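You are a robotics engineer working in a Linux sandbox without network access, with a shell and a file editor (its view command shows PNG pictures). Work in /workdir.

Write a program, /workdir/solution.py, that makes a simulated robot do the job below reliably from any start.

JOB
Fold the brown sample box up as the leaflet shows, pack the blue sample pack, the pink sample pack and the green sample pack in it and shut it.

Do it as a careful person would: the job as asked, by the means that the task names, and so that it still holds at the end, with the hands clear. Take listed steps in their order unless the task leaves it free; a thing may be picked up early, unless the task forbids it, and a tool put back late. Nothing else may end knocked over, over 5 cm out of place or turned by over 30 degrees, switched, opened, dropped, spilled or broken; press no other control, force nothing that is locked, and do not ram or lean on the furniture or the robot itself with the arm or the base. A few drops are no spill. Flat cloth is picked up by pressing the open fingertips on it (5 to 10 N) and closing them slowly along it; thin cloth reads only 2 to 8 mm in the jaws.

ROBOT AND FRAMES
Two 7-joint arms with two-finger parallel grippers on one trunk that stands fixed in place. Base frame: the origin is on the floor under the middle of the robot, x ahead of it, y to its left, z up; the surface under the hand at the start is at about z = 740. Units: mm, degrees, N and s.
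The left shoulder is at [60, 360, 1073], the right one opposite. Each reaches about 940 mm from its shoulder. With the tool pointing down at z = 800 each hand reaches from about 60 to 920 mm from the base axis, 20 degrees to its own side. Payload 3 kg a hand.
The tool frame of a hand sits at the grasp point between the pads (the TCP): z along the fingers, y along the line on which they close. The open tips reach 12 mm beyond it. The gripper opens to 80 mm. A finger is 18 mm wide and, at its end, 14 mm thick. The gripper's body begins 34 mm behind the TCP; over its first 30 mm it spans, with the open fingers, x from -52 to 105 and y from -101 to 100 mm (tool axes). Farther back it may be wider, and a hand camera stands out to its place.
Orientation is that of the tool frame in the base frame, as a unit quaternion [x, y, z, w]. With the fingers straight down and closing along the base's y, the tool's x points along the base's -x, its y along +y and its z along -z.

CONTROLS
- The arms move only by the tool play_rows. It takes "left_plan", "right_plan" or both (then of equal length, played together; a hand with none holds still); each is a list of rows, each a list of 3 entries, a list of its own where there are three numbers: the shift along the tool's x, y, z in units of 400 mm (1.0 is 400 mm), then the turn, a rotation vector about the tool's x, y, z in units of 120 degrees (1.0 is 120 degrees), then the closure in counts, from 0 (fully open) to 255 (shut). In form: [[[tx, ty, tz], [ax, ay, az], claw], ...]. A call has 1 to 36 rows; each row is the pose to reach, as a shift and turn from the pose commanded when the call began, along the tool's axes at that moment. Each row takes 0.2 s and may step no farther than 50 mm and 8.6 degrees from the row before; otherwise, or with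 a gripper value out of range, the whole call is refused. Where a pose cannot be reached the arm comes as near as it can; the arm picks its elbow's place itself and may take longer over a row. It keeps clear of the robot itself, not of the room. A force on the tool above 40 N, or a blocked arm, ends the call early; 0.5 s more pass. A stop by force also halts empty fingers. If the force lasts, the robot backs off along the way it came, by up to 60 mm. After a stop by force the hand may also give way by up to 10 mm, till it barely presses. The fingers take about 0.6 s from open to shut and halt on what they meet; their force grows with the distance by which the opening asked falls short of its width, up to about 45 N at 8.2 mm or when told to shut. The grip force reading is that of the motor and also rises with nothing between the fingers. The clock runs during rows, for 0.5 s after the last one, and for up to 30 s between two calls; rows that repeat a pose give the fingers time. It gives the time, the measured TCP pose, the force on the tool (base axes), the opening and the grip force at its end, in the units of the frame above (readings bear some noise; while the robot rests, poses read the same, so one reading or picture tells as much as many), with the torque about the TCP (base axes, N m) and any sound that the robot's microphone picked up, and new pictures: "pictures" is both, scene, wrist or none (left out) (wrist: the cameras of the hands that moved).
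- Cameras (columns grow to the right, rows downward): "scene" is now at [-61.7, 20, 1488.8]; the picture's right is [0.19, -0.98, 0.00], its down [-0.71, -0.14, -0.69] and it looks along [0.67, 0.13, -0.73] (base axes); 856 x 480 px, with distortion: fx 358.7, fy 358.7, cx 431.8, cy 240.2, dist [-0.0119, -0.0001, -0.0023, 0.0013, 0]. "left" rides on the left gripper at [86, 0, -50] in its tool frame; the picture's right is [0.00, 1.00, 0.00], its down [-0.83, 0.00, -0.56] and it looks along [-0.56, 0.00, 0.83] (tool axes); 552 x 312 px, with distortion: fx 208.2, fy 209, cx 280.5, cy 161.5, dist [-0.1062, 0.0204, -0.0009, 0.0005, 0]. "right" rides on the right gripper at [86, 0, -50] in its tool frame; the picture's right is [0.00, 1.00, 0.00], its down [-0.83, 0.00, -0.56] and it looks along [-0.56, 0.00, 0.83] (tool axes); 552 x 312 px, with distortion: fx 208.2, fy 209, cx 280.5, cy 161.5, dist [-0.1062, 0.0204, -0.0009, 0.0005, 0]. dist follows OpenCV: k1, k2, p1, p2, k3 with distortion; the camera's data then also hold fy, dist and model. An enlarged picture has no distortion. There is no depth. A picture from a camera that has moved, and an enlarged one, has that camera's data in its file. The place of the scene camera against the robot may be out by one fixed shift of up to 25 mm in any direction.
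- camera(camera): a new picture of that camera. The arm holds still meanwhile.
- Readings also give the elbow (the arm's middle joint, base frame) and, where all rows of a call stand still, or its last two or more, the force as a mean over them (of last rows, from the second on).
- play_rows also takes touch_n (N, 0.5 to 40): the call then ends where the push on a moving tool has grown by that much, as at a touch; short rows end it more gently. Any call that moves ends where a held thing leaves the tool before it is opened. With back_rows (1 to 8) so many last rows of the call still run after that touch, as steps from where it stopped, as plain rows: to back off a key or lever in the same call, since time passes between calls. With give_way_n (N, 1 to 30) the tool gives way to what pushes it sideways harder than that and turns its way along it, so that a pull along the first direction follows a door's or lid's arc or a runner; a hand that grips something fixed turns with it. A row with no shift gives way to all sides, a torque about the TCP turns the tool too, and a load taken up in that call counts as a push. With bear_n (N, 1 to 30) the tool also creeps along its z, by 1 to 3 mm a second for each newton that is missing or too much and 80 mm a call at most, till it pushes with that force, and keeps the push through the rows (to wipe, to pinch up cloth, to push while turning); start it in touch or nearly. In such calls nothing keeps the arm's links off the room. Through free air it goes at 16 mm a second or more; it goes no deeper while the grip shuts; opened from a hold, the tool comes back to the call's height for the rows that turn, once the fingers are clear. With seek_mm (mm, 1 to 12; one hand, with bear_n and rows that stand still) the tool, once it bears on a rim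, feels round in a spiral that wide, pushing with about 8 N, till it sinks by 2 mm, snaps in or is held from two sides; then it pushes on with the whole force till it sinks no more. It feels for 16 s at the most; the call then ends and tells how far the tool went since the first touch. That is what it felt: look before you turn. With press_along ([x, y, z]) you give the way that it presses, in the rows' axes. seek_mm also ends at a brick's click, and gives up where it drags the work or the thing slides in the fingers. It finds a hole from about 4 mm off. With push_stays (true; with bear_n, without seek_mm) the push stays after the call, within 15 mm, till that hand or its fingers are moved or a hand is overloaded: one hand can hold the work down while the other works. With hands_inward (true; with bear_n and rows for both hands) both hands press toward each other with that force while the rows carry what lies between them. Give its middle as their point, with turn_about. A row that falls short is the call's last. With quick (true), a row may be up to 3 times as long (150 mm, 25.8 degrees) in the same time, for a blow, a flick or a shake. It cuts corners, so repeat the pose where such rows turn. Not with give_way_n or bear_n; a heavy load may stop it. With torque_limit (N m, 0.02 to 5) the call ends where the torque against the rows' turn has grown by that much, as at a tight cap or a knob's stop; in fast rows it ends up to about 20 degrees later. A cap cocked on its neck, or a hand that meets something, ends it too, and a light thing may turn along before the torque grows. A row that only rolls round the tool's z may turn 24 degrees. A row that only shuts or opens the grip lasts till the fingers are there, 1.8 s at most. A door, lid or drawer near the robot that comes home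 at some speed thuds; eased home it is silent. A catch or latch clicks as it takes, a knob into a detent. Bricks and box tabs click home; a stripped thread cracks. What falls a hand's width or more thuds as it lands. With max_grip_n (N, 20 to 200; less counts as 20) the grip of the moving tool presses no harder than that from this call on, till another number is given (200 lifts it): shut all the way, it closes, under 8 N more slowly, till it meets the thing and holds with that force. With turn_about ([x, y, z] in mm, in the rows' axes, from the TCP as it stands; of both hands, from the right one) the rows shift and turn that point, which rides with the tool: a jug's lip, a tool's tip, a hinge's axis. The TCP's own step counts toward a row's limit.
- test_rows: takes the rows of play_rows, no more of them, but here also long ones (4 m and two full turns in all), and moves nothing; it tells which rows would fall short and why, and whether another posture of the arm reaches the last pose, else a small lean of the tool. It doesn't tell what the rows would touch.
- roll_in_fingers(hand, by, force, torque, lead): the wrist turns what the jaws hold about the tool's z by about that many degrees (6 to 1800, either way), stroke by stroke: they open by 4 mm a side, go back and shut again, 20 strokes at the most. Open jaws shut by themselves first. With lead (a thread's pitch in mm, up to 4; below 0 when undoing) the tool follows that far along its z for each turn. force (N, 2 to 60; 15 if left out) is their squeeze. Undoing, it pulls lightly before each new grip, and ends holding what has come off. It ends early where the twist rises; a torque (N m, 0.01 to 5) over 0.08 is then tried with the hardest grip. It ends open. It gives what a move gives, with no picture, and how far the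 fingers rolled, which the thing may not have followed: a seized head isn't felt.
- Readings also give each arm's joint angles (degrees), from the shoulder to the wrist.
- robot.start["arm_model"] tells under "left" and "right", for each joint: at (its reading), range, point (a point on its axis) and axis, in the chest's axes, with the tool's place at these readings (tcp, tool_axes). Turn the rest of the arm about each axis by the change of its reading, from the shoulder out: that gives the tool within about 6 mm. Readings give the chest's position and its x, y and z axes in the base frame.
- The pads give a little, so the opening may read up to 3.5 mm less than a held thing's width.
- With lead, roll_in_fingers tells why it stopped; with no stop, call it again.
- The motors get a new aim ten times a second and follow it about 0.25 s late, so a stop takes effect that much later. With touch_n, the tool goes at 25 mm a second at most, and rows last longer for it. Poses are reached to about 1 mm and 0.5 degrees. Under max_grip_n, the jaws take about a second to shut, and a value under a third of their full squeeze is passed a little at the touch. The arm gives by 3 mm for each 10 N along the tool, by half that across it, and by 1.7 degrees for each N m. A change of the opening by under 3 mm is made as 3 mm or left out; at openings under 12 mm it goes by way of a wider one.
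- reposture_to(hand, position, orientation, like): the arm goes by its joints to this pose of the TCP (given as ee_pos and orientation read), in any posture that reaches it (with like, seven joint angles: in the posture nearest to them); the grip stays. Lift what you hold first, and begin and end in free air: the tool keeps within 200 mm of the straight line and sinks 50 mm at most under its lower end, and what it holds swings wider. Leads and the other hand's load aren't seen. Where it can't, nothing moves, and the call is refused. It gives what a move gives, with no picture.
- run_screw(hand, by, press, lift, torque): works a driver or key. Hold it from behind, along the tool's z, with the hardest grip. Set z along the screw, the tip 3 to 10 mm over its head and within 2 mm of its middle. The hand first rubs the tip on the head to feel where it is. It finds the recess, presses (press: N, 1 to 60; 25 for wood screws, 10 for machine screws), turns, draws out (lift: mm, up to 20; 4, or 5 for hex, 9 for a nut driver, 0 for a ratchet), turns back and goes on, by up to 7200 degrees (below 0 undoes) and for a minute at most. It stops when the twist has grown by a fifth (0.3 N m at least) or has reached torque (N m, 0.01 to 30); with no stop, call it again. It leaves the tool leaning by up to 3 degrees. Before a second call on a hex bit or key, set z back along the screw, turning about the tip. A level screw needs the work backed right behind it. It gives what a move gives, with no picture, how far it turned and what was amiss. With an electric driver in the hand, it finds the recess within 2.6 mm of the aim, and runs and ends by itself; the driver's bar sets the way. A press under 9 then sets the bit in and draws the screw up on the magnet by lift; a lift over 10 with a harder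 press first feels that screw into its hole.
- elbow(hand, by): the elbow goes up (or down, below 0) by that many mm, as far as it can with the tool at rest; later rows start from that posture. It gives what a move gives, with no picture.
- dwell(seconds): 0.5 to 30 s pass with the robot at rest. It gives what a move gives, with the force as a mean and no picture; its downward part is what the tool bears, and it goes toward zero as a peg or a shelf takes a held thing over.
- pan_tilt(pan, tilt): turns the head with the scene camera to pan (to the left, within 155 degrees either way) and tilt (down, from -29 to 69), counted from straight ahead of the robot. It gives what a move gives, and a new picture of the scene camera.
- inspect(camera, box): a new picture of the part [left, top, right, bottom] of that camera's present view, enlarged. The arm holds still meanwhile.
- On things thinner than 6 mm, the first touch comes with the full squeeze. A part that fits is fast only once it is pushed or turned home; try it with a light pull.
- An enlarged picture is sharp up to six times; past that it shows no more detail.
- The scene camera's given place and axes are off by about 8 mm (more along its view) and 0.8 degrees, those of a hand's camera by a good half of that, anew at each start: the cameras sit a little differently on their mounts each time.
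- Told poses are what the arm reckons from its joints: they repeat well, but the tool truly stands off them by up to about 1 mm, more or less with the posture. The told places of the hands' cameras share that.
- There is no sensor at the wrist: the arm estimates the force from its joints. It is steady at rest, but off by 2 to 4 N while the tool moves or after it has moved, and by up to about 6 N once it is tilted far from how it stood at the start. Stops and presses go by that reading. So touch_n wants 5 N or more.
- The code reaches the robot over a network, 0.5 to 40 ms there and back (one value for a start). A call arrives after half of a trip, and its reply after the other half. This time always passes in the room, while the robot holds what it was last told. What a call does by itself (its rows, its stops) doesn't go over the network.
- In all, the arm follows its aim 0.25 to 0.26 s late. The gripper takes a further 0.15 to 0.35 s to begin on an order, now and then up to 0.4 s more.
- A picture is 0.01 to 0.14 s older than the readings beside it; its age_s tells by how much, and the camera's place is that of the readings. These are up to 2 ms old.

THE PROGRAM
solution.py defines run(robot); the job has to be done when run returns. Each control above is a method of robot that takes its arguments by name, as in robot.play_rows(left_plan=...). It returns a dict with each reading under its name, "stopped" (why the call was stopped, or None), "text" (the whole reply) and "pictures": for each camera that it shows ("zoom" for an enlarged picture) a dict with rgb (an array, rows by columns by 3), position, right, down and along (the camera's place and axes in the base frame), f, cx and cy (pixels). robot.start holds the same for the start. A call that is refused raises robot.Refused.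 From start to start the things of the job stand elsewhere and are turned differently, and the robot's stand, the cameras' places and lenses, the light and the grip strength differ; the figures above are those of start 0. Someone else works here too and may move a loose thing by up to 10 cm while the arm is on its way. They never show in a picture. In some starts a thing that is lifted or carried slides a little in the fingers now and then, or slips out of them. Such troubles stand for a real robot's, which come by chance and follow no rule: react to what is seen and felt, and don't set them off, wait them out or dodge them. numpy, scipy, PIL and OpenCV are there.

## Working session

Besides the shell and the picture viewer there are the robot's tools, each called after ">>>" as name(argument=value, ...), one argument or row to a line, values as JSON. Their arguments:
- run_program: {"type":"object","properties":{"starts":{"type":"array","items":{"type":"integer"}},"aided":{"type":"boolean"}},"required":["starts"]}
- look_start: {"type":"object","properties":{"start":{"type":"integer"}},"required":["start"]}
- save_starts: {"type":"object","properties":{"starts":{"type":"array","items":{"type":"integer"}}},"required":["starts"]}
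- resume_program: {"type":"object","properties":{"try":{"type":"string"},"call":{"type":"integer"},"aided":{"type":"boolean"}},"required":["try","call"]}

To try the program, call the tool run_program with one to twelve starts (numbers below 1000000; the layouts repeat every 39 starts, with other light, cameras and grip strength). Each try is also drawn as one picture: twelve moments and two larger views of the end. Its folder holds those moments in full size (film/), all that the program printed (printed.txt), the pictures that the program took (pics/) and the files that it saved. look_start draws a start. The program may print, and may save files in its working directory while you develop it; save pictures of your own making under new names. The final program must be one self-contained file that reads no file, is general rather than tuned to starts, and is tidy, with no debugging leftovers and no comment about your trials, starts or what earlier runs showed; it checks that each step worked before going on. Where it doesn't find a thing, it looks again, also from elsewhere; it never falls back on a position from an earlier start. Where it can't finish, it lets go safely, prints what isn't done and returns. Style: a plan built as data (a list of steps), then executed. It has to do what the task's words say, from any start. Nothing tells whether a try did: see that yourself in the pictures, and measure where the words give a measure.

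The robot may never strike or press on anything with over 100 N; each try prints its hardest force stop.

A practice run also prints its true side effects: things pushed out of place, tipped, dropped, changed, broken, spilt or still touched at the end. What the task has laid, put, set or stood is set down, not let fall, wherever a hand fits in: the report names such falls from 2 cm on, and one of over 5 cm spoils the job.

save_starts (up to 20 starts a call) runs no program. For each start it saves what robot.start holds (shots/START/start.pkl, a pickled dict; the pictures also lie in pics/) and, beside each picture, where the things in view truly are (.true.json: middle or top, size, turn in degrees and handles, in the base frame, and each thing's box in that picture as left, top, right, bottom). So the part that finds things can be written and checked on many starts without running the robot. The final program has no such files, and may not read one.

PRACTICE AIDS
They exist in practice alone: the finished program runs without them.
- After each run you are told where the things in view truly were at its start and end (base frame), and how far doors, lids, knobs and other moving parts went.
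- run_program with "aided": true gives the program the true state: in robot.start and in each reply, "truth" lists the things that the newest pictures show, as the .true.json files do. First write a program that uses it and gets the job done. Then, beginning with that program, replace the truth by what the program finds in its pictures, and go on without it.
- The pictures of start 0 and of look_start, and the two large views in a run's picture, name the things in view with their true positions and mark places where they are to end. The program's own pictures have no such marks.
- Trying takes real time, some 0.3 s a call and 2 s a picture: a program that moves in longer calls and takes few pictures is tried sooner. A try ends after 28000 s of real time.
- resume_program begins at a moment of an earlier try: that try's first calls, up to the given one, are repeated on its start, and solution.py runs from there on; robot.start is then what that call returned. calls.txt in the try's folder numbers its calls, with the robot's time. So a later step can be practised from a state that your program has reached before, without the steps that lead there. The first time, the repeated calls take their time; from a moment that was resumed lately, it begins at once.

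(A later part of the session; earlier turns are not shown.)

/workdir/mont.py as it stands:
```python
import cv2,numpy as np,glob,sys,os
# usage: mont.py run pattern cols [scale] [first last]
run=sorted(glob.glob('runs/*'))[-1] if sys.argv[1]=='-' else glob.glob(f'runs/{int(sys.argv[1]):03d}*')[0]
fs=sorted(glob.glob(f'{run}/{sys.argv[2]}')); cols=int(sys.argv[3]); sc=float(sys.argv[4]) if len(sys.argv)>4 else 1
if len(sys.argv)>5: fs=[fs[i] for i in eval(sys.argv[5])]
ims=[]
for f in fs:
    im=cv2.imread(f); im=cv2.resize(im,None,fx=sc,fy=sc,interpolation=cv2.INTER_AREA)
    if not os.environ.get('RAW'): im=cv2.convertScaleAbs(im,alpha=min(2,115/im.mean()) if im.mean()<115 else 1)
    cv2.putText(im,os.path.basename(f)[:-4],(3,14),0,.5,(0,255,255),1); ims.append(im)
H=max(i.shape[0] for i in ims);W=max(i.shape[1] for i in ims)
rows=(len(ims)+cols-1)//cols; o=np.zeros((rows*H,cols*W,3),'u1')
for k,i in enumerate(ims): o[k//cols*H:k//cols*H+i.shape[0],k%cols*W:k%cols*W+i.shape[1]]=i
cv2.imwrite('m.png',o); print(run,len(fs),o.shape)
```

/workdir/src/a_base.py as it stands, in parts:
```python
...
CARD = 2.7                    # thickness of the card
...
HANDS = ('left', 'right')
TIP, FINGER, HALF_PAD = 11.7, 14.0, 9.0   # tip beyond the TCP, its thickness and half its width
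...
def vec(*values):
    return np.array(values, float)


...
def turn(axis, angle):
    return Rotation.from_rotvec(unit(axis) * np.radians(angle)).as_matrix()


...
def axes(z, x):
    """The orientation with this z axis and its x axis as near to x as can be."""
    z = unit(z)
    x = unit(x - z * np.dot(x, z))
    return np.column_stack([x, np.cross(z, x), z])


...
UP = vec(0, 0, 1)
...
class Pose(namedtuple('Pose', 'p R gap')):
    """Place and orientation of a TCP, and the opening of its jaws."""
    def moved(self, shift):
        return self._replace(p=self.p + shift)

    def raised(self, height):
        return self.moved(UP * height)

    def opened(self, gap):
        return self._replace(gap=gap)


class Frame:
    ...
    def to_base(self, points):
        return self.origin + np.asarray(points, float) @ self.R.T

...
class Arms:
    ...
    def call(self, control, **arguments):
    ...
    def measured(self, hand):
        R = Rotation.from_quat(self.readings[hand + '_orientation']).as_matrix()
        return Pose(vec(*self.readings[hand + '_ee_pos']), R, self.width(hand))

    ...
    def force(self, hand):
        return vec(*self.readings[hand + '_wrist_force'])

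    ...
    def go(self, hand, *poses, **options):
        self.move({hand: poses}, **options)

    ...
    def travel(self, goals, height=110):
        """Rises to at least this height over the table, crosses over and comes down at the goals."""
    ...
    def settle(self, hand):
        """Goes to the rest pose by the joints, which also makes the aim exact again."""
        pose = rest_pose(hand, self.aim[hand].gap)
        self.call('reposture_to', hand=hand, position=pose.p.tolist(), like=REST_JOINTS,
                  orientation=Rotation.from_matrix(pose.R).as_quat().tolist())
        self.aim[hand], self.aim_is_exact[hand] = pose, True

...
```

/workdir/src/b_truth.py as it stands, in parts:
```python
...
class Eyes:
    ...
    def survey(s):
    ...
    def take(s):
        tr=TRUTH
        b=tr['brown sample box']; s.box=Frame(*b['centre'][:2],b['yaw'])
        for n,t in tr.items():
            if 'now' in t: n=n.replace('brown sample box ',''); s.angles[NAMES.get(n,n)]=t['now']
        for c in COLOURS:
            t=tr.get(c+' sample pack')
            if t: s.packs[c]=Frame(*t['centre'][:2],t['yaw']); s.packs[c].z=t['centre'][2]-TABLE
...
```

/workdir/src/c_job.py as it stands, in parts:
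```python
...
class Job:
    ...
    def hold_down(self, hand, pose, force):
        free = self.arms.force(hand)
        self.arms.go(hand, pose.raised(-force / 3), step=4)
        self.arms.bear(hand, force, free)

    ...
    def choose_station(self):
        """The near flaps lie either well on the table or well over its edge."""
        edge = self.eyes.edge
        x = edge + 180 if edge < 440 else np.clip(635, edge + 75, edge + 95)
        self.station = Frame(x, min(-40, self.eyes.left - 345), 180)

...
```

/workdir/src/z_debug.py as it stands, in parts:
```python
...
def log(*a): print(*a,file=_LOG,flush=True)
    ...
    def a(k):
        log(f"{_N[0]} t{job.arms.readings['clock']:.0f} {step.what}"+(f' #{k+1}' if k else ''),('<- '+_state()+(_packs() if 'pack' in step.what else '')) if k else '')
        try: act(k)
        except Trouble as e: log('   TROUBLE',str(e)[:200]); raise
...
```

>>> run_program(
  starts=[30],
  aided=true,
)

```text
start 30: the program ran to its end; ended at 78 s after 65 calls; force stops 0; side effects: none; picture: runs/055_start30/film.png
truly, at the start (base frame, mm): brown sample box middle [572.0, -144.0, 741.0], turned 167.0 degrees; blue sample pack middle [436.0, 266.0, 749.0], turned 95.0 degrees; brown sample box inside top [572.0, -146.0, 743.0], turned 167.0 degrees; pink sample pack middle [534.0, 167.0, 749.0], turned -6.0 degrees; green sample pack middle [673.0, 184.0, 749.0], turned -93.0 degrees; brown sample box right side middle [459.0, -119.0, 741.0], turned to 0.0 degrees (shut 90.0, open 0.0); brown sample box back wall middle [549.0, -248.0, 741.0], turned to -0.0 degrees (shut 90.0, open 0.0); brown sample box right back ear middle [436.0, -221.0, 741.0], turned to 0.0 degrees (shut 90.0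, open 0.0); brown sample box front wall middle [596.0, -41.0, 741.0], turned to -0.0 degrees (shut 90.0, open 0.0); brown sample box right front ear middle [483.0, -14.0, 741.0], turned to -0.0 degrees (shut 90.0, open 0.0); brown sample box left side middle [685.0, -170.0, 741.0], turned to 0.0 degrees (shut 90.0, open 0.0); brown sample box wall top middle [602.0, -15.0, 741.0], turned to -0.0 degrees (shut 90.0, open 0.0); brown sample box left back ear middle [662.0, -273.0, 741.0], turned to 0.0 degrees (shut 90.0, open 0.0); brown sample box lid middle [527.0, -346.0, 741.0], turned to 0.0 degrees (shut 90.0, open 0.0); brown sample box right lid wing middle [423.0, -325.0, 741.0], turned to 0.0 degrees (shut 90.0, open 0.0); brown sample box inner wall middle [608.0, 12.0, 741.0], turned to 0.0 degrees (shut 90.0, open 0.0)
truly, at the end (base frame, mm): brown sample box middle [583.0, -103.0, 742.0], turned 167.0 degrees; blue sample pack middle [436.0, 266.0, 749.0], turned 95.0 degrees; brown sample box inside top [583.0, -105.0, 743.0], turned 167.0 degrees; pink sample pack middle [534.0, 167.0, 749.0], turned -6.0 degrees; green sample pack middle [673.0, 184.0, 749.0], turned -93.0 degrees; brown sample box front wall middle [607.0, 0.0, 742.0], turned to 0.0 degrees (shut 90.0, open 0.0); brown sample box right side middle [470.0, -77.0, 742.0], turned to 0.1 degrees (shut 90.0, open 0.0); brown sample box wall top middle [613.0, 27.0, 742.0], turned to -0.0 degrees (shut 90.0, open 0.0); brown sample box back wall middle [559.0, -206.0, 742.0], turned to -0.0 degrees (shut 90.0, open 0.0); brown sample box left side middle [696.0, -129.0, 742.0], turned to 0.1 degrees (shut 90.0, open 0.0); brown sample box right front ear middle [495.0, 28.0, 742.0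], turned to 0.0 degrees (shut 90.0, open 0.0); brown sample box inner wall middle [619.0, 53.0, 742.0], turned to -0.0 degrees (shut 90.0, open 0.0); brown sample box left front ear middle [720.0, -25.0, 742.0], turned to 0.0 degrees (shut 90.0, open 0.0); brown sample box right back ear middle [447.0, -179.0, 742.0], turned to 0.1 degrees (shut 90.0, open 0.0); brown sample box left back ear middle [671.0, -232.0, 742.0], turned to 0.1 degrees (shut 90.0, open 0.0); brown sample box lid middle [536.0, -304.0, 741.0], turned to 0.0 degrees (shut 90.0, open 0.0)
truly, parts that move: brown sample box right side turns from 90 (shut) to 0 (open) degrees: 0 at the start, 0 to 0.1 on the way, 0.1 at the end; brown sample box back wall turns from 90 (shut) to 0 (open) degrees: -0 at the start, -0 to -0 on the way, -0 at the end; brown sample box right back ear turns from 90 (shut) to 0 (open) degrees: 0 at the start, 0 to 0.1 on the way, 0.1 at the end; brown sample box front wall turns from 90 (shut) to 0 (open) degrees: -0 at the start, -0 to -0 on the way, 0 at the end; brown sample box right front ear turns from 90 (shut) to 0 (open) degrees: -0 at the start, -0 to -0 on the way, 0 at the end; brown sample box left side turns from 90 (shut) to 0 (open) degrees: 0 at the start, 0 to 0.1 on the way, 0.1 at the end; brown sample box wall top turns from 90 (shut) to 0 (open) degrees: -0 at the start, -0 to -0 on the way, -0 at the end; brown sample box left back ear turns from 90 (shut) to 0 (open) degrees: 0 at the start, 0 to 0.1 on the way, 0.1 at the end
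```

```bash
cd /workdir; ./L
```

```text
== /workdir/runs/055_start30
edge 340 left 452 station 520 -40 box(572,-144,167)   b(225,-369,9,-72) p(107,-294,9,7) g(-25,-342,9,-80)
test 6 80 3 (0, 1) 1
      7 R[0.0 -0.5 21.9] f[-0.6 0.6 0.3] w80 box(572,-144,167) 
      8 R[-0.1 -0.2 15.3] f[1.4 2.3 7.8] w80 box(572,-144,167) 
      9 R[-0.1 -0.2 15.3] f[1.0 1.7 5.3] w80 box(572,-144,167) 
      10 R[3.1 -14.2 15.2] f[-0.8 3.9 6.4] w80 box(574,-137,167) 
      11 R[6.9 -29.1 15.4] f[-1.3 3.2 4.4] w80 box(575,-130,167) 
      12 R[10.3 -43.8 15.2] f[-1.6 4.8 7.7] w80 box(576,-122,167) 
      13 R[10.2 -44.1 38.9] f[-0.4 0.7 1.0] w80 box(576,-122,167) 
box(576,-122,167) 
test 6 80 3 (0, -1) 1
      15 R[-0.3 0.9 20.2] f[0.2 0.5 1.6] w80 box(576,-122,167) 
      16 R[-0.8 0.4 15.3] f[1.0 5.4 13.2] w80 box(576,-122,167) 
      17 R[-0.8 0.2 15.4] f[-0.3 3.6 8.2] w80 box(576,-122,167) 
      18 R[-3.4 13.0 15.1] f[-0.4 -3.0 8.1] w80 box(575,-129,167) 
      19 R[-6.4 28.8 15.4] f[0.4 -2.2 7.9] w80 box(575,-138,167) 
      20 R[-10.4 43.4 15.4] f[-0.5 -1.1 7.5] w80 box(576,-144,167) 
      21 R[-10.4 44.2 38.7] f[-1.3 2.4 -1.6] w80 box(576,-144,167) 
box(576,-144,167) 
test 6 80 3 (-1, 0) 1
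      23 R[0.0 0.4 21.0] f[-1.4 1.2 -0.1] w80 box(576,-144,167) 
      24 R[0.0 0.0 15.3] f[0.5 1.4 10.5] w80 box(575,-144,167) 
      25 R[0.0 0.0 15.4] f[0.1 0.3 8.5] w80 box(575,-144,167) 
      26 R[0.0 0.0 15.4] f[-0.4 -0.4 6.0] w80 box(576,-144,167) 
      27 R[14.2 3.2 15.2] f[-4.0 -2.4 7.1] w80 box(569,-144,168) 
      28 R[29.1 7.0 15.3] f[-2.5 -0.2 5.5] w80 box(562,-144,168) 
      29 R[43.6 10.2 15.3] f[-3.0 0.6 6.1] w80 box(555,-144,169) 
      30 R[44.6 10.8 38.4] f[-0.7 1.1 -0.2] w80 box(555,-144,169) 
box(555,-144,169) 
test 6 80 3 (1, 0) 1
      32 R[0.3 0.2 20.7] f[-0.6 0.7 -1.2] w80 box(555,-144,169) 
      33 R[-0.3 0.3 15.3] f[2.8 2.1 11.7] w80 box(555,-144,169) 
      34 R[-0.3 0.3 15.4] f[1.2 1.2 5.0] w80 box(555,-144,169) 
      35 R[-14.4 -2.2 15.3] f[1.2 1.8 4.9] w80 box(561,-143,168) 
      36 R[-28.7 -5.1 15.4] f[3.9 2.5 8.1] w80 box(568,-142,168) 
      37 R[-43.5 -8.0 15.6] f[3.1 2.0 6.3] w80 box(575,-140,168) 
      38 R[-44.2 -8.3 37.5] f[0.2 3.3 -1.2] w80 box(575,-141,168) 
box(575,-141,168) 
test 6 0 3 (0, 1) 1
      40 R[-0.2 -0.0 20.3] f[0.7 0.9 -0.7] w0 box(575,-141,168) 
      41 R[-0.9 -0.4 15.2] f[3.5 3.5 11.5] w0 box(575,-140,168) 
      42 R[-0.9 -0.4 15.3] f[0.4 2.6 6.7] w0 box(575,-140,168) 
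      43 R[2.7 -14.8 15.3] f[0.0 4.6 6.3] w0 box(575,-128,168) 
      44 R[6.4 -30.0 15.5] f[-0.6 4.4 7.0] w0 box(576,-116,168) 
      45 R[8.7 -44.1 15.3] f[-0.7 3.9 4.5] w0 box(577,-106,168) 
      46 R[9.9 -44.1 38.4] f[-0.5 2.3 -1.1] w0 box(577,-106,168) 
box(577,-106,168) 
test 3 80 3 (0, -1) 1
      48 R[0.5 -0.1 20.6] f[-0.2 2.6 2.3] w80 box(577,-106,168) 
      49 R[-0.4 -0.5 15.1] f[0.2 3.5 9.2] w79 box(577,-106,168) 
      50 R[-0.4 -0.5 15.1] f[-0.3 2.6 7.1] w79 box(577,-106,168) 
      51 R[-0.1 -0.4 15.1] f[-1.0 2.4 5.2] w80 box(577,-106,168) 
      52 R[-3.1 14.3 15.7] f[1.5 2.4 2.8] w80 box(578,-109,168) 
      53 R[-6.0 28.8 15.3] f[0.9 0.8 3.1] w79 box(578,-118,167) 
      54 R[-9.0 43.7 15.3] f[-0.1 0.5 3.3] w79 box(579,-129,167) 
      55 R[-9.4 43.9 39.6] f[-0.2 0.6 0.3] w80 box(579,-129,167) 
box(579,-129,167) 
test 6 80 1.5 (0, 1) 0
      57 R[0.1 0.1 22.0] f[-0.5 1.8 0.7] w80 box(579,-129,167) 
      58 R[-0.2 -0.0 15.3] f[0.3 3.2 9.3] w80 box(579,-129,167) 
      59 R[-0.2 -0.0 15.3] f[-0.1 3.2 8.9] w80 box(579,-129,167) 
      60 R[-0.2 -0.0 15.3] f[-0.1 3.1 6.7] w80 box(579,-129,167) 
      61 R[2.8 -14.2 15.4] f[-1.5 4.8 5.0] w79 box(580,-121,167) 
      62 R[7.0 -28.8 15.3] f[-1.6 4.3 6.2] w79 box(581,-112,167) 
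      63 R[9.6 -43.5 15.2] f[-2.4 4.8 6.2] w80 box(583,-103,167) 
      64 R[10.6 -44.0 38.0] f[-2.3 1.2 -0.2] w80 box(583,-103,167) 
box(583,-103,167) 
```

```bash
cd /workdir; cat > dev/t1.py <<'E'
def run(robot):
    job=Job(robot); _J[0]=job; a=job.arms; _STEP[0]='x'
    for h in HANDS: a.settle(h)
    job.eyes.survey(); job.choose_station(); d=1
    for F,gap,tilt,tx,step in ((6,80,12,0,10),(6,80,35,0,10),(6,0,20,0,10),(6,0,0,15,10),(2,80,12,0,10),(16,80,20,0,10),(6,80,20,0,40),(6,30,0,0,10)):
      try:
        b=job.eyes.box; d=1 if b.y<-120 else -1
        R=axes(-UP,vec(0,1,0))@turn((0,1,0),-tilt)@turn((1,0,0),tx)
        low=min((R@vec(i*9,j*(14+gap/2),TIP))[2] for i in(-1,1) for j in (-1,1))
        sp=Pose(b.to_base((0,40,CARD-low)),b.R@R,gap)
        a.travel({'right':sp.raised(8)},30); job.hold_down('right',sp,F)
        p0=a.measured('right').p
        a.go('right',a.aim['right'].moved(vec(0,d,0)*60),step=step,bear_n=F)
        f=a.force('right'); p1=a.measured('right').p
      except Trouble as e: pass
      a.aim['right']=a.measured('right').opened(gap)
      a.go('right',sp._replace(p=a.aim['right'].p).raised(25)); a.call('camera',camera='scene'); job.eyes.take()
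      log('test',F,gap,tilt,tx,step,'hand',p1-p0,'box',job.eyes.box.origin-b.origin,job.eyes.box.yaw-b.yaw,'f',f)
    a.go('right',Pose(a.aim['right'].p+UP*30,axes(-UP,vec(0,1,0)),20))
    a.call('inspect',camera='right',box=[220,150,340,218]); a.call('camera',camera='right')
E
./mk b_truth "SAVE=False
$(cat dev/t1.py)"
```

```text
(no output)
```

>>> run_program(
  starts=[30],
  aided=true,
)

```text
start 30: the program ran to its end; ended at 64 s after 55 calls; force stops 2, the hardest at 40 N; side effects: none; picture: runs/056_start30/film.png
truly, at the start (base frame, mm): brown sample box middle [572.0, -144.0, 741.0], turned 167.0 degrees; blue sample pack middle [436.0, 266.0, 749.0], turned 95.0 degrees; brown sample box inside top [572.0, -146.0, 743.0], turned 167.0 degrees; pink sample pack middle [534.0, 167.0, 749.0], turned -6.0 degrees; green sample pack middle [673.0, 184.0, 749.0], turned -93.0 degrees; brown sample box right side middle [459.0, -119.0, 741.0], turned to 0.0 degrees (shut 90.0, open 0.0); brown sample box back wall middle [549.0, -248.0, 741.0], turned to -0.0 degrees (shut 90.0, open 0.0); brown sample box right back ear middle [436.0, -221.0, 741.0], turned to 0.0 degrees (shut 90.0, open 0.0); brown sample box front wall middle [596.0, -41.0, 741.0], turned to -0.0 degrees (shut 90.0, open 0.0); brown sample box right front ear middle [483.0, -14.0, 741.0], turned to -0.0 degrees (shut 90.0, open 0.0); brown sample box left side middle [685.0, -170.0, 741.0], turned to 0.0 degrees (shut 90.0, open 0.0); brown sample box wall top middle [602.0, -15.0, 741.0], turned to -0.0 degrees (shut 90.0, open 0.0); brown sample box left back ear middle [662.0, -273.0, 741.0], turned to 0.0 degrees (shut 90.0, open 0.0); brown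 sample box lid middle [527.0, -346.0, 741.0], turned to 0.0 degrees (shut 90.0, open 0.0); brown sample box right lid wing middle [423.0, -325.0, 741.0], turned to 0.0 degrees (shut 90.0, open 0.0); brown sample box inner wall middle [608.0, 12.0, 741.0], turned to 0.0 degrees (shut 90.0, open 0.0)
truly, at the end (base frame, mm): brown sample box middle [580.0, -118.0, 741.0], turned 169.0 degrees; blue sample pack middle [436.0, 266.0, 749.0], turned 95.0 degrees; brown sample box inside top [580.0, -120.0, 743.0], turned 169.0 degrees; pink sample pack middle [534.0, 167.0, 749.0], turned -6.0 degrees; green sample pack middle [673.0, 184.0, 749.0], turned -93.0 degrees; brown sample box right side middle [466.0, -97.0, 742.0], turned to 0.5 degrees (shut 90.0, open 0.0); brown sample box front wall middle [599.0, -14.0, 742.0], turned to 0.1 degrees (shut 90.0, open 0.0); brown sample box back wall middle [560.0, -222.0, 742.0], turned to 0.0 degrees (shut 90.0, open 0.0); brown sample box left side middle [694.0, -140.0, 742.0], turned to 0.6 degrees (shut 90.0, open 0.0); brown sample box wall top middle [604.0, 13.0, 742.0], turned to 0.0 degrees (shut 90.0, open 0.0); brown sample box right back ear middle [447.0, -200.0, 742.0], turned to 0.9 degrees (shut 90.0, open 0.0); brown sample box right front ear middle [486.0, 9.0, 742.0], turned to 0.2 degrees (shut 90.0, open 0.0); brown sample box inner wall middle [609.0, 39.0, 742.0], turned to 0.0 degrees (shut 90.0, open 0.0); brown sample box left back ear middle [674.0, -243.0, 742.0], turned to 0.4 degrees (shut 90.0, open 0.0); brown sample box left front ear middle [713.0, -34.0, 742.0], turned to 0.2 degrees (shut 90.0, open 0.0); brown sample box lid middle [542.0, -321.0, 742.0], turned to -0.0 degrees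 (shut 90.0, open 0.0)
truly, parts that move: brown sample box right side turns from 90 (shut) to 0 (open) degrees: 0 at the start, 0 to 0.5 on the way, 0.5 at the end; brown sample box back wall turns from 90 (shut) to 0 (open) degrees: -0 at the start, -0 to 0.1 on the way, 0 at the end; brown sample box right back ear turns from 90 (shut) to 0 (open) degrees: 0 at the start, 0 to 1 on the way, 0.9 at the end; brown sample box front wall turns from 90 (shut) to 0 (open) degrees: -0 at the start, -0 to 0.4 on the way, 0.1 at the end; brown sample box right front ear turns from 90 (shut) to 0 (open) degrees: -0 at the start, -0 to 0.3 on the way, 0.2 at the end; brown sample box left side turns from 90 (shut) to 0 (open) degrees: 0 at the start, 0 to 0.6 on the way, 0.6 at the end; brown sample box wall top turns from 90 (shut) to 0 (open) degrees: -0 at the start, -0 to -0 on the way, 0 at the end; brown sample box left back ear turns from 90 (shut) to 0 (open) degrees: 0 at the start, 0 to 0.4 on the way, 0.4 at the end
```

```bash
cd /workdir; ./L; python3 mont.py - 'pics/*.png' 2 1 '[-2,-1]'
```

```text
== /workdir/runs/056_start30
edge 340 left 452 station 520 -40 box(572,-144,167)   b(225,-369,9,-72) p(107,-294,9,7) g(-25,-342,9,-80)
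test 6 80 12 0 10 hand [-0.1 59.8  0.1] box [ 3. 34.  0.] 1.0 f [ 0.7 -4.1  1.1]
   ! 14 stopped in row 6 (right hand): the force on the tool passed its limit at 40 N (the readings are from after the stop); th
test 6 80 35 0 10 hand [-3.8 25.9 -1.2] box [  1. -41.   0.] 0.0 f [ 0.7 -4.1  1.1]
test 6 0 20 0 10 hand [-0.6 59.6  0. ] box [ 1. 22.  0.] 0.0 f [-3.9 -6.8 12.5]
test 6 0 0 15 10 hand [-1.2 60.5 -0.1] box [ 0. 55.  0.] 0.0 f [ 0.3 -4.   7.5]
test 2 80 12 0 10 hand [  0.7 -58.4  -0.2] box [ -1. -43.   0.] 1.0 f [0.2 2.8 5.2]
   ! 38 stopped in row 6 (right hand): the force on the tool passed its limit at 40 N (the readings are from after the stop); th
test 16 80 20 0 10 hand [  1.3 -13.5  -0.6] box [  1. -45.   0.] 0.0 f [0.2 2.8 5.2]
test 6 80 20 0 40 hand [-0.2 57.5  2.3] box [ 0. 25.  0.] 0.0 f [-1.4 -2.7 -0.5]
test 6 30 0 0 10 hand [ 0.5 59.9  0. ] box [ 3. 19.  0.] 0.0 f [ 0.5 -3.2  4.7]
runs/056_start30 2 (315, 1104, 3)
```

View /workdir/m.png

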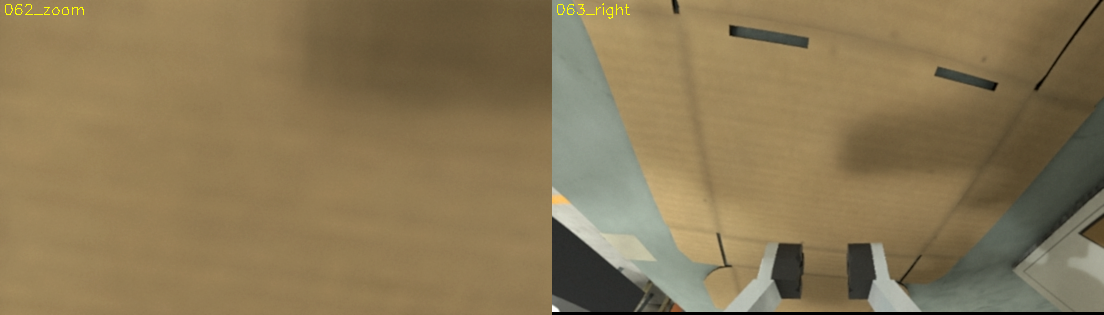

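```bash
cd /workdir; cat > dev/t1.py <<'E'
def run(robot):
    job=Job(robot); _J[0]=job; a=job.arms; _STEP[0]='x'
    for h in HANDS: a.settle(h)
    job.eyes.survey(); job.choose_station()
    for F,cam,tx,d,step,rot in ((6,(0,1),15,(0,-1),6,0),(6,(0,1),15,(0,1),6,0),(6,(0,1),15,(-1,0),6,0),(6,(0,1),15,(1,0),6,0),(6,(-1,0),-15,(0,-1),6,0),(6,(-1,0),-15,(0,1),6,0),(10,(0,1),30,(0,-1),6,0),(10,(0,1),30,(0,1),6,0),(10,(0,1),15,(0,0),6,20),(8,(0,1),0,(0,0),6,-20)):
      f=p1=p0=0
      try:
        b=job.eyes.box; gap=80*(tx==0)
        R=axes(-UP,vec(*cam,0))@turn((1,0,0),tx)
        low=min((R@vec(i*9,j*(14+gap/2),TIP))[2] for i in(-1,1) for j in (-1,1))
        sp=Pose(b.to_base((0,40,CARD-low)),b.R@R,gap)
        a.travel({'right':sp.raised(8)},30); job.hold_down('right',sp,F)
        p0=a.measured('right').p; q=a.aim['right']
        a.go('right',*[q.moved(vec(*d,0)*60*k)._replace(R=turn(UP,rot*k+1e-9)@q.R) for k in np.linspace(0,1,11)[1:]],step=step+.1,bear_n=F)
        f=a.force('right'); p1=a.measured('right').p
      except Trouble as e: pass
      a.aim['right']=a.measured('right').opened(gap)
      a.go('right',sp._replace(p=a.aim['right'].p,R=a.aim['right'].R).raised(25)); a.call('camera',camera='scene'); job.eyes.take()
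      log('test',F,cam,tx,d,rot,'hand',p1-p0,'box',job.eyes.box.origin-b.origin,job.eyes.box.yaw-b.yaw,'f',f)
E
./mk b_truth "SAVE=False
$(cat dev/t1.py)"
```

```text
(no output)
```

>>> run_program(
  starts=[30],
  aided=true,
)

```text
start 30: the program ran to its end; ended at 83 s after 67 calls; force stops 1, the hardest at 40 N; side effects: none; picture: runs/057_start30/film.png
truly, at the start (base frame, mm): brown sample box middle [572.0, -144.0, 741.0], turned 167.0 degrees; blue sample pack middle [436.0, 266.0, 749.0], turned 95.0 degrees; brown sample box inside top [572.0, -146.0, 743.0], turned 167.0 degrees; pink sample pack middle [534.0, 167.0, 749.0], turned -6.0 degrees; green sample pack middle [673.0, 184.0, 749.0], turned -93.0 degrees; brown sample box right side middle [459.0, -119.0, 741.0], turned to 0.0 degrees (shut 90.0, open 0.0); brown sample box back wall middle [549.0, -248.0, 741.0], turned to -0.0 degrees (shut 90.0, open 0.0); brown sample box right back ear middle [436.0, -221.0, 741.0], turned to 0.0 degrees (shut 90.0, open 0.0); brown sample box front wall middle [596.0, -41.0, 741.0], turned to -0.0 degrees (shut 90.0, open 0.0); brown sample box right front ear middle [483.0, -14.0, 741.0], turned to -0.0 degrees (shut 90.0, open 0.0); brown sample box left side middle [685.0, -170.0, 741.0], turned to 0.0 degrees (shut 90.0, open 0.0); brown sample box wall top middle [602.0, -15.0, 741.0], turned to -0.0 degrees (shut 90.0, open 0.0); brown sample box left back ear middle [662.0, -273.0, 741.0], turned to 0.0 degrees (shut 90.0, open 0.0); brown sample box lid middle [527.0, -346.0, 741.0], turned to 0.0 degrees (shut 90.0, open 0.0); brown sample box right lid wing middle [423.0, -325.0, 741.0], turned to 0.0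 degrees (shut 90.0, open 0.0); brown sample box inner wall middle [608.0, 12.0, 741.0], turned to 0.0 degrees (shut 90.0, open 0.0)
truly, at the end (base frame, mm): brown sample box middle [544.0, -130.0, 741.0], turned 170.0 degrees; blue sample pack middle [436.0, 266.0, 749.0], turned 95.0 degrees; brown sample box inside top [543.0, -131.0, 743.0], turned 170.0 degrees; pink sample pack middle [534.0, 167.0, 749.0], turned -6.0 degrees; green sample pack middle [673.0, 184.0, 749.0], turned -93.0 degrees; brown sample box back wall middle [526.0, -234.0, 741.0], turned to 0.0 degrees (shut 90.0, open 0.0); brown sample box right side middle [430.0, -110.0, 742.0], turned to 0.1 degrees (shut 90.0, open 0.0); brown sample box left side middle [658.0, -149.0, 742.0], turned to 0.2 degrees (shut 90.0, open 0.0); brown sample box right back ear middle [412.0, -214.0, 742.0], turned to 0.2 degrees (shut 90.0, open 0.0); brown sample box left back ear middle [640.0, -253.0, 742.0], turned to 0.2 degrees (shut 90.0, open 0.0); brown sample box front wall middle [561.0, -25.0, 742.0], turned to 0.1 degrees (shut 90.0, open 0.0); brown sample box lid middle [509.0, -333.0, 741.0], turned to -0.0 degrees (shut 90.0, open 0.0); brown sample box wall top middle [566.0, 2.0, 742.0], turned to 0.0 degrees (shut 90.0, open 0.0); brown sample box right front ear middle [448.0, -4.0, 742.0], turned to 0.2 degrees (shut 90.0, open 0.0); brown sample box left front ear middle [675.0, -43.0, 742.0], turned to 0.3 degrees (shut 90.0, open 0.0); brown sample box right lid wing middle [405.0, -319.0, 742.0], turned to 0.1 degrees (shut 90.0, open 0.0)
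truly, parts that move: brown sample box right side turns from 90 (shut) to 0 (open) degrees: 0 at the start, 0 to 0.2 on the way, 0.1 at the end; brown sample box back wall turns from 90 (shut) to 0 (open) degrees: -0 at the start, -0 to 0.1 on the way, 0 at the end; brown sample box right back ear turns from 90 (shut) to 0 (open) degrees: 0 at the start, 0 to 0.2 on the way, 0.2 at the end; brown sample box front wall turns from 90 (shut) to 0 (open) degrees: -0 at the start, -0 to 0.2 on the way, 0.1 at the end; brown sample box right front ear turns from 90 (shut) to 0 (open) degrees: -0 at the start, -0 to 0.3 on the way, 0.2 at the end; brown sample box left side turns from 90 (shut) to 0 (open) degrees: 0 at the start, 0 to 0.2 on the way, 0.2 at the end; brown sample box wall top turns from 90 (shut) to 0 (open) degrees: -0 at the start, -0 to -0 on the way, 0 at the end; brown sample box left back ear turns from 90 (shut) to 0 (open) degrees: 0 at the start, 0 to 0.2 on the way, 0.2 at the end
```

```bash
cd /workdir; ./L
```

```text
== /workdir/runs/057_start30
edge 340 left 452 station 520 -40 box(572,-144,167)   b(225,-369,9,-72) p(107,-294,9,7) g(-25,-342,9,-80)
test 6 (0, 1) 15 (0, -1) 0 hand [  0.  -59.1   0. ] box [  1. -52.   0.] 0.0 f [0.5 2.9 7. ]
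test 6 (0, 1) 15 (0, 1) 0 hand [ 0.2 59.9 -0.1] box [ 1. 53.  0.] 1.0 f [ 0.2 -4.2  6.2]
test 6 (0, 1) 15 (-1, 0) 0 hand [-57.5   0.1  -0.7] box [-57.   1.   0.] 2.0 f [ 5.9 -0.4 11.8]
test 6 (0, 1) 15 (1, 0) 0 hand [59.4  0.7  0.2] box [24.  3.  0.] 0.0 f [-2.6 -1.1  4.6]
test 6 (-1, 0) -15 (0, -1) 0 hand [ -0.4 -59.1   0.8] box [  0. -24.   0.] 0.0 f [0.4 0.1 1.5]
test 6 (-1, 0) -15 (0, 1) 0 hand [ 1.2 59.6 -0.2] box [ 1. 58.  0.] 0.0 f [ 0.3 -5.6 10.1]
test 10 (0, 1) 30 (0, -1) 0 hand [ -0.8 -57.7   0. ] box [ -1. -54.   0.] 1.0 f [-1.8  0.8  7.4]
   ! 52 stopped in row 7 (right hand): the force on the tool passed its limit at 40 N (the readings are from after the stop); th
test 10 (0, 1) 30 (0, 1) 0 hand [-535.4  201.  -759. ] box [ 0. 30.  0.] 1.0 f 0
test 10 (0, 1) 15 (0, 0) 20 hand [ 0.2  1.9 -0.1] box [ 0. -1.  0.] 0.0 f [0.3 1.3 9.1]
test 8 (0, 1) 0 (0, 0) -20 hand [-0.3 -0.1  0. ] box [3. 0. 0.] -2.0 f [ 0.8 -2.4  7.8]
```

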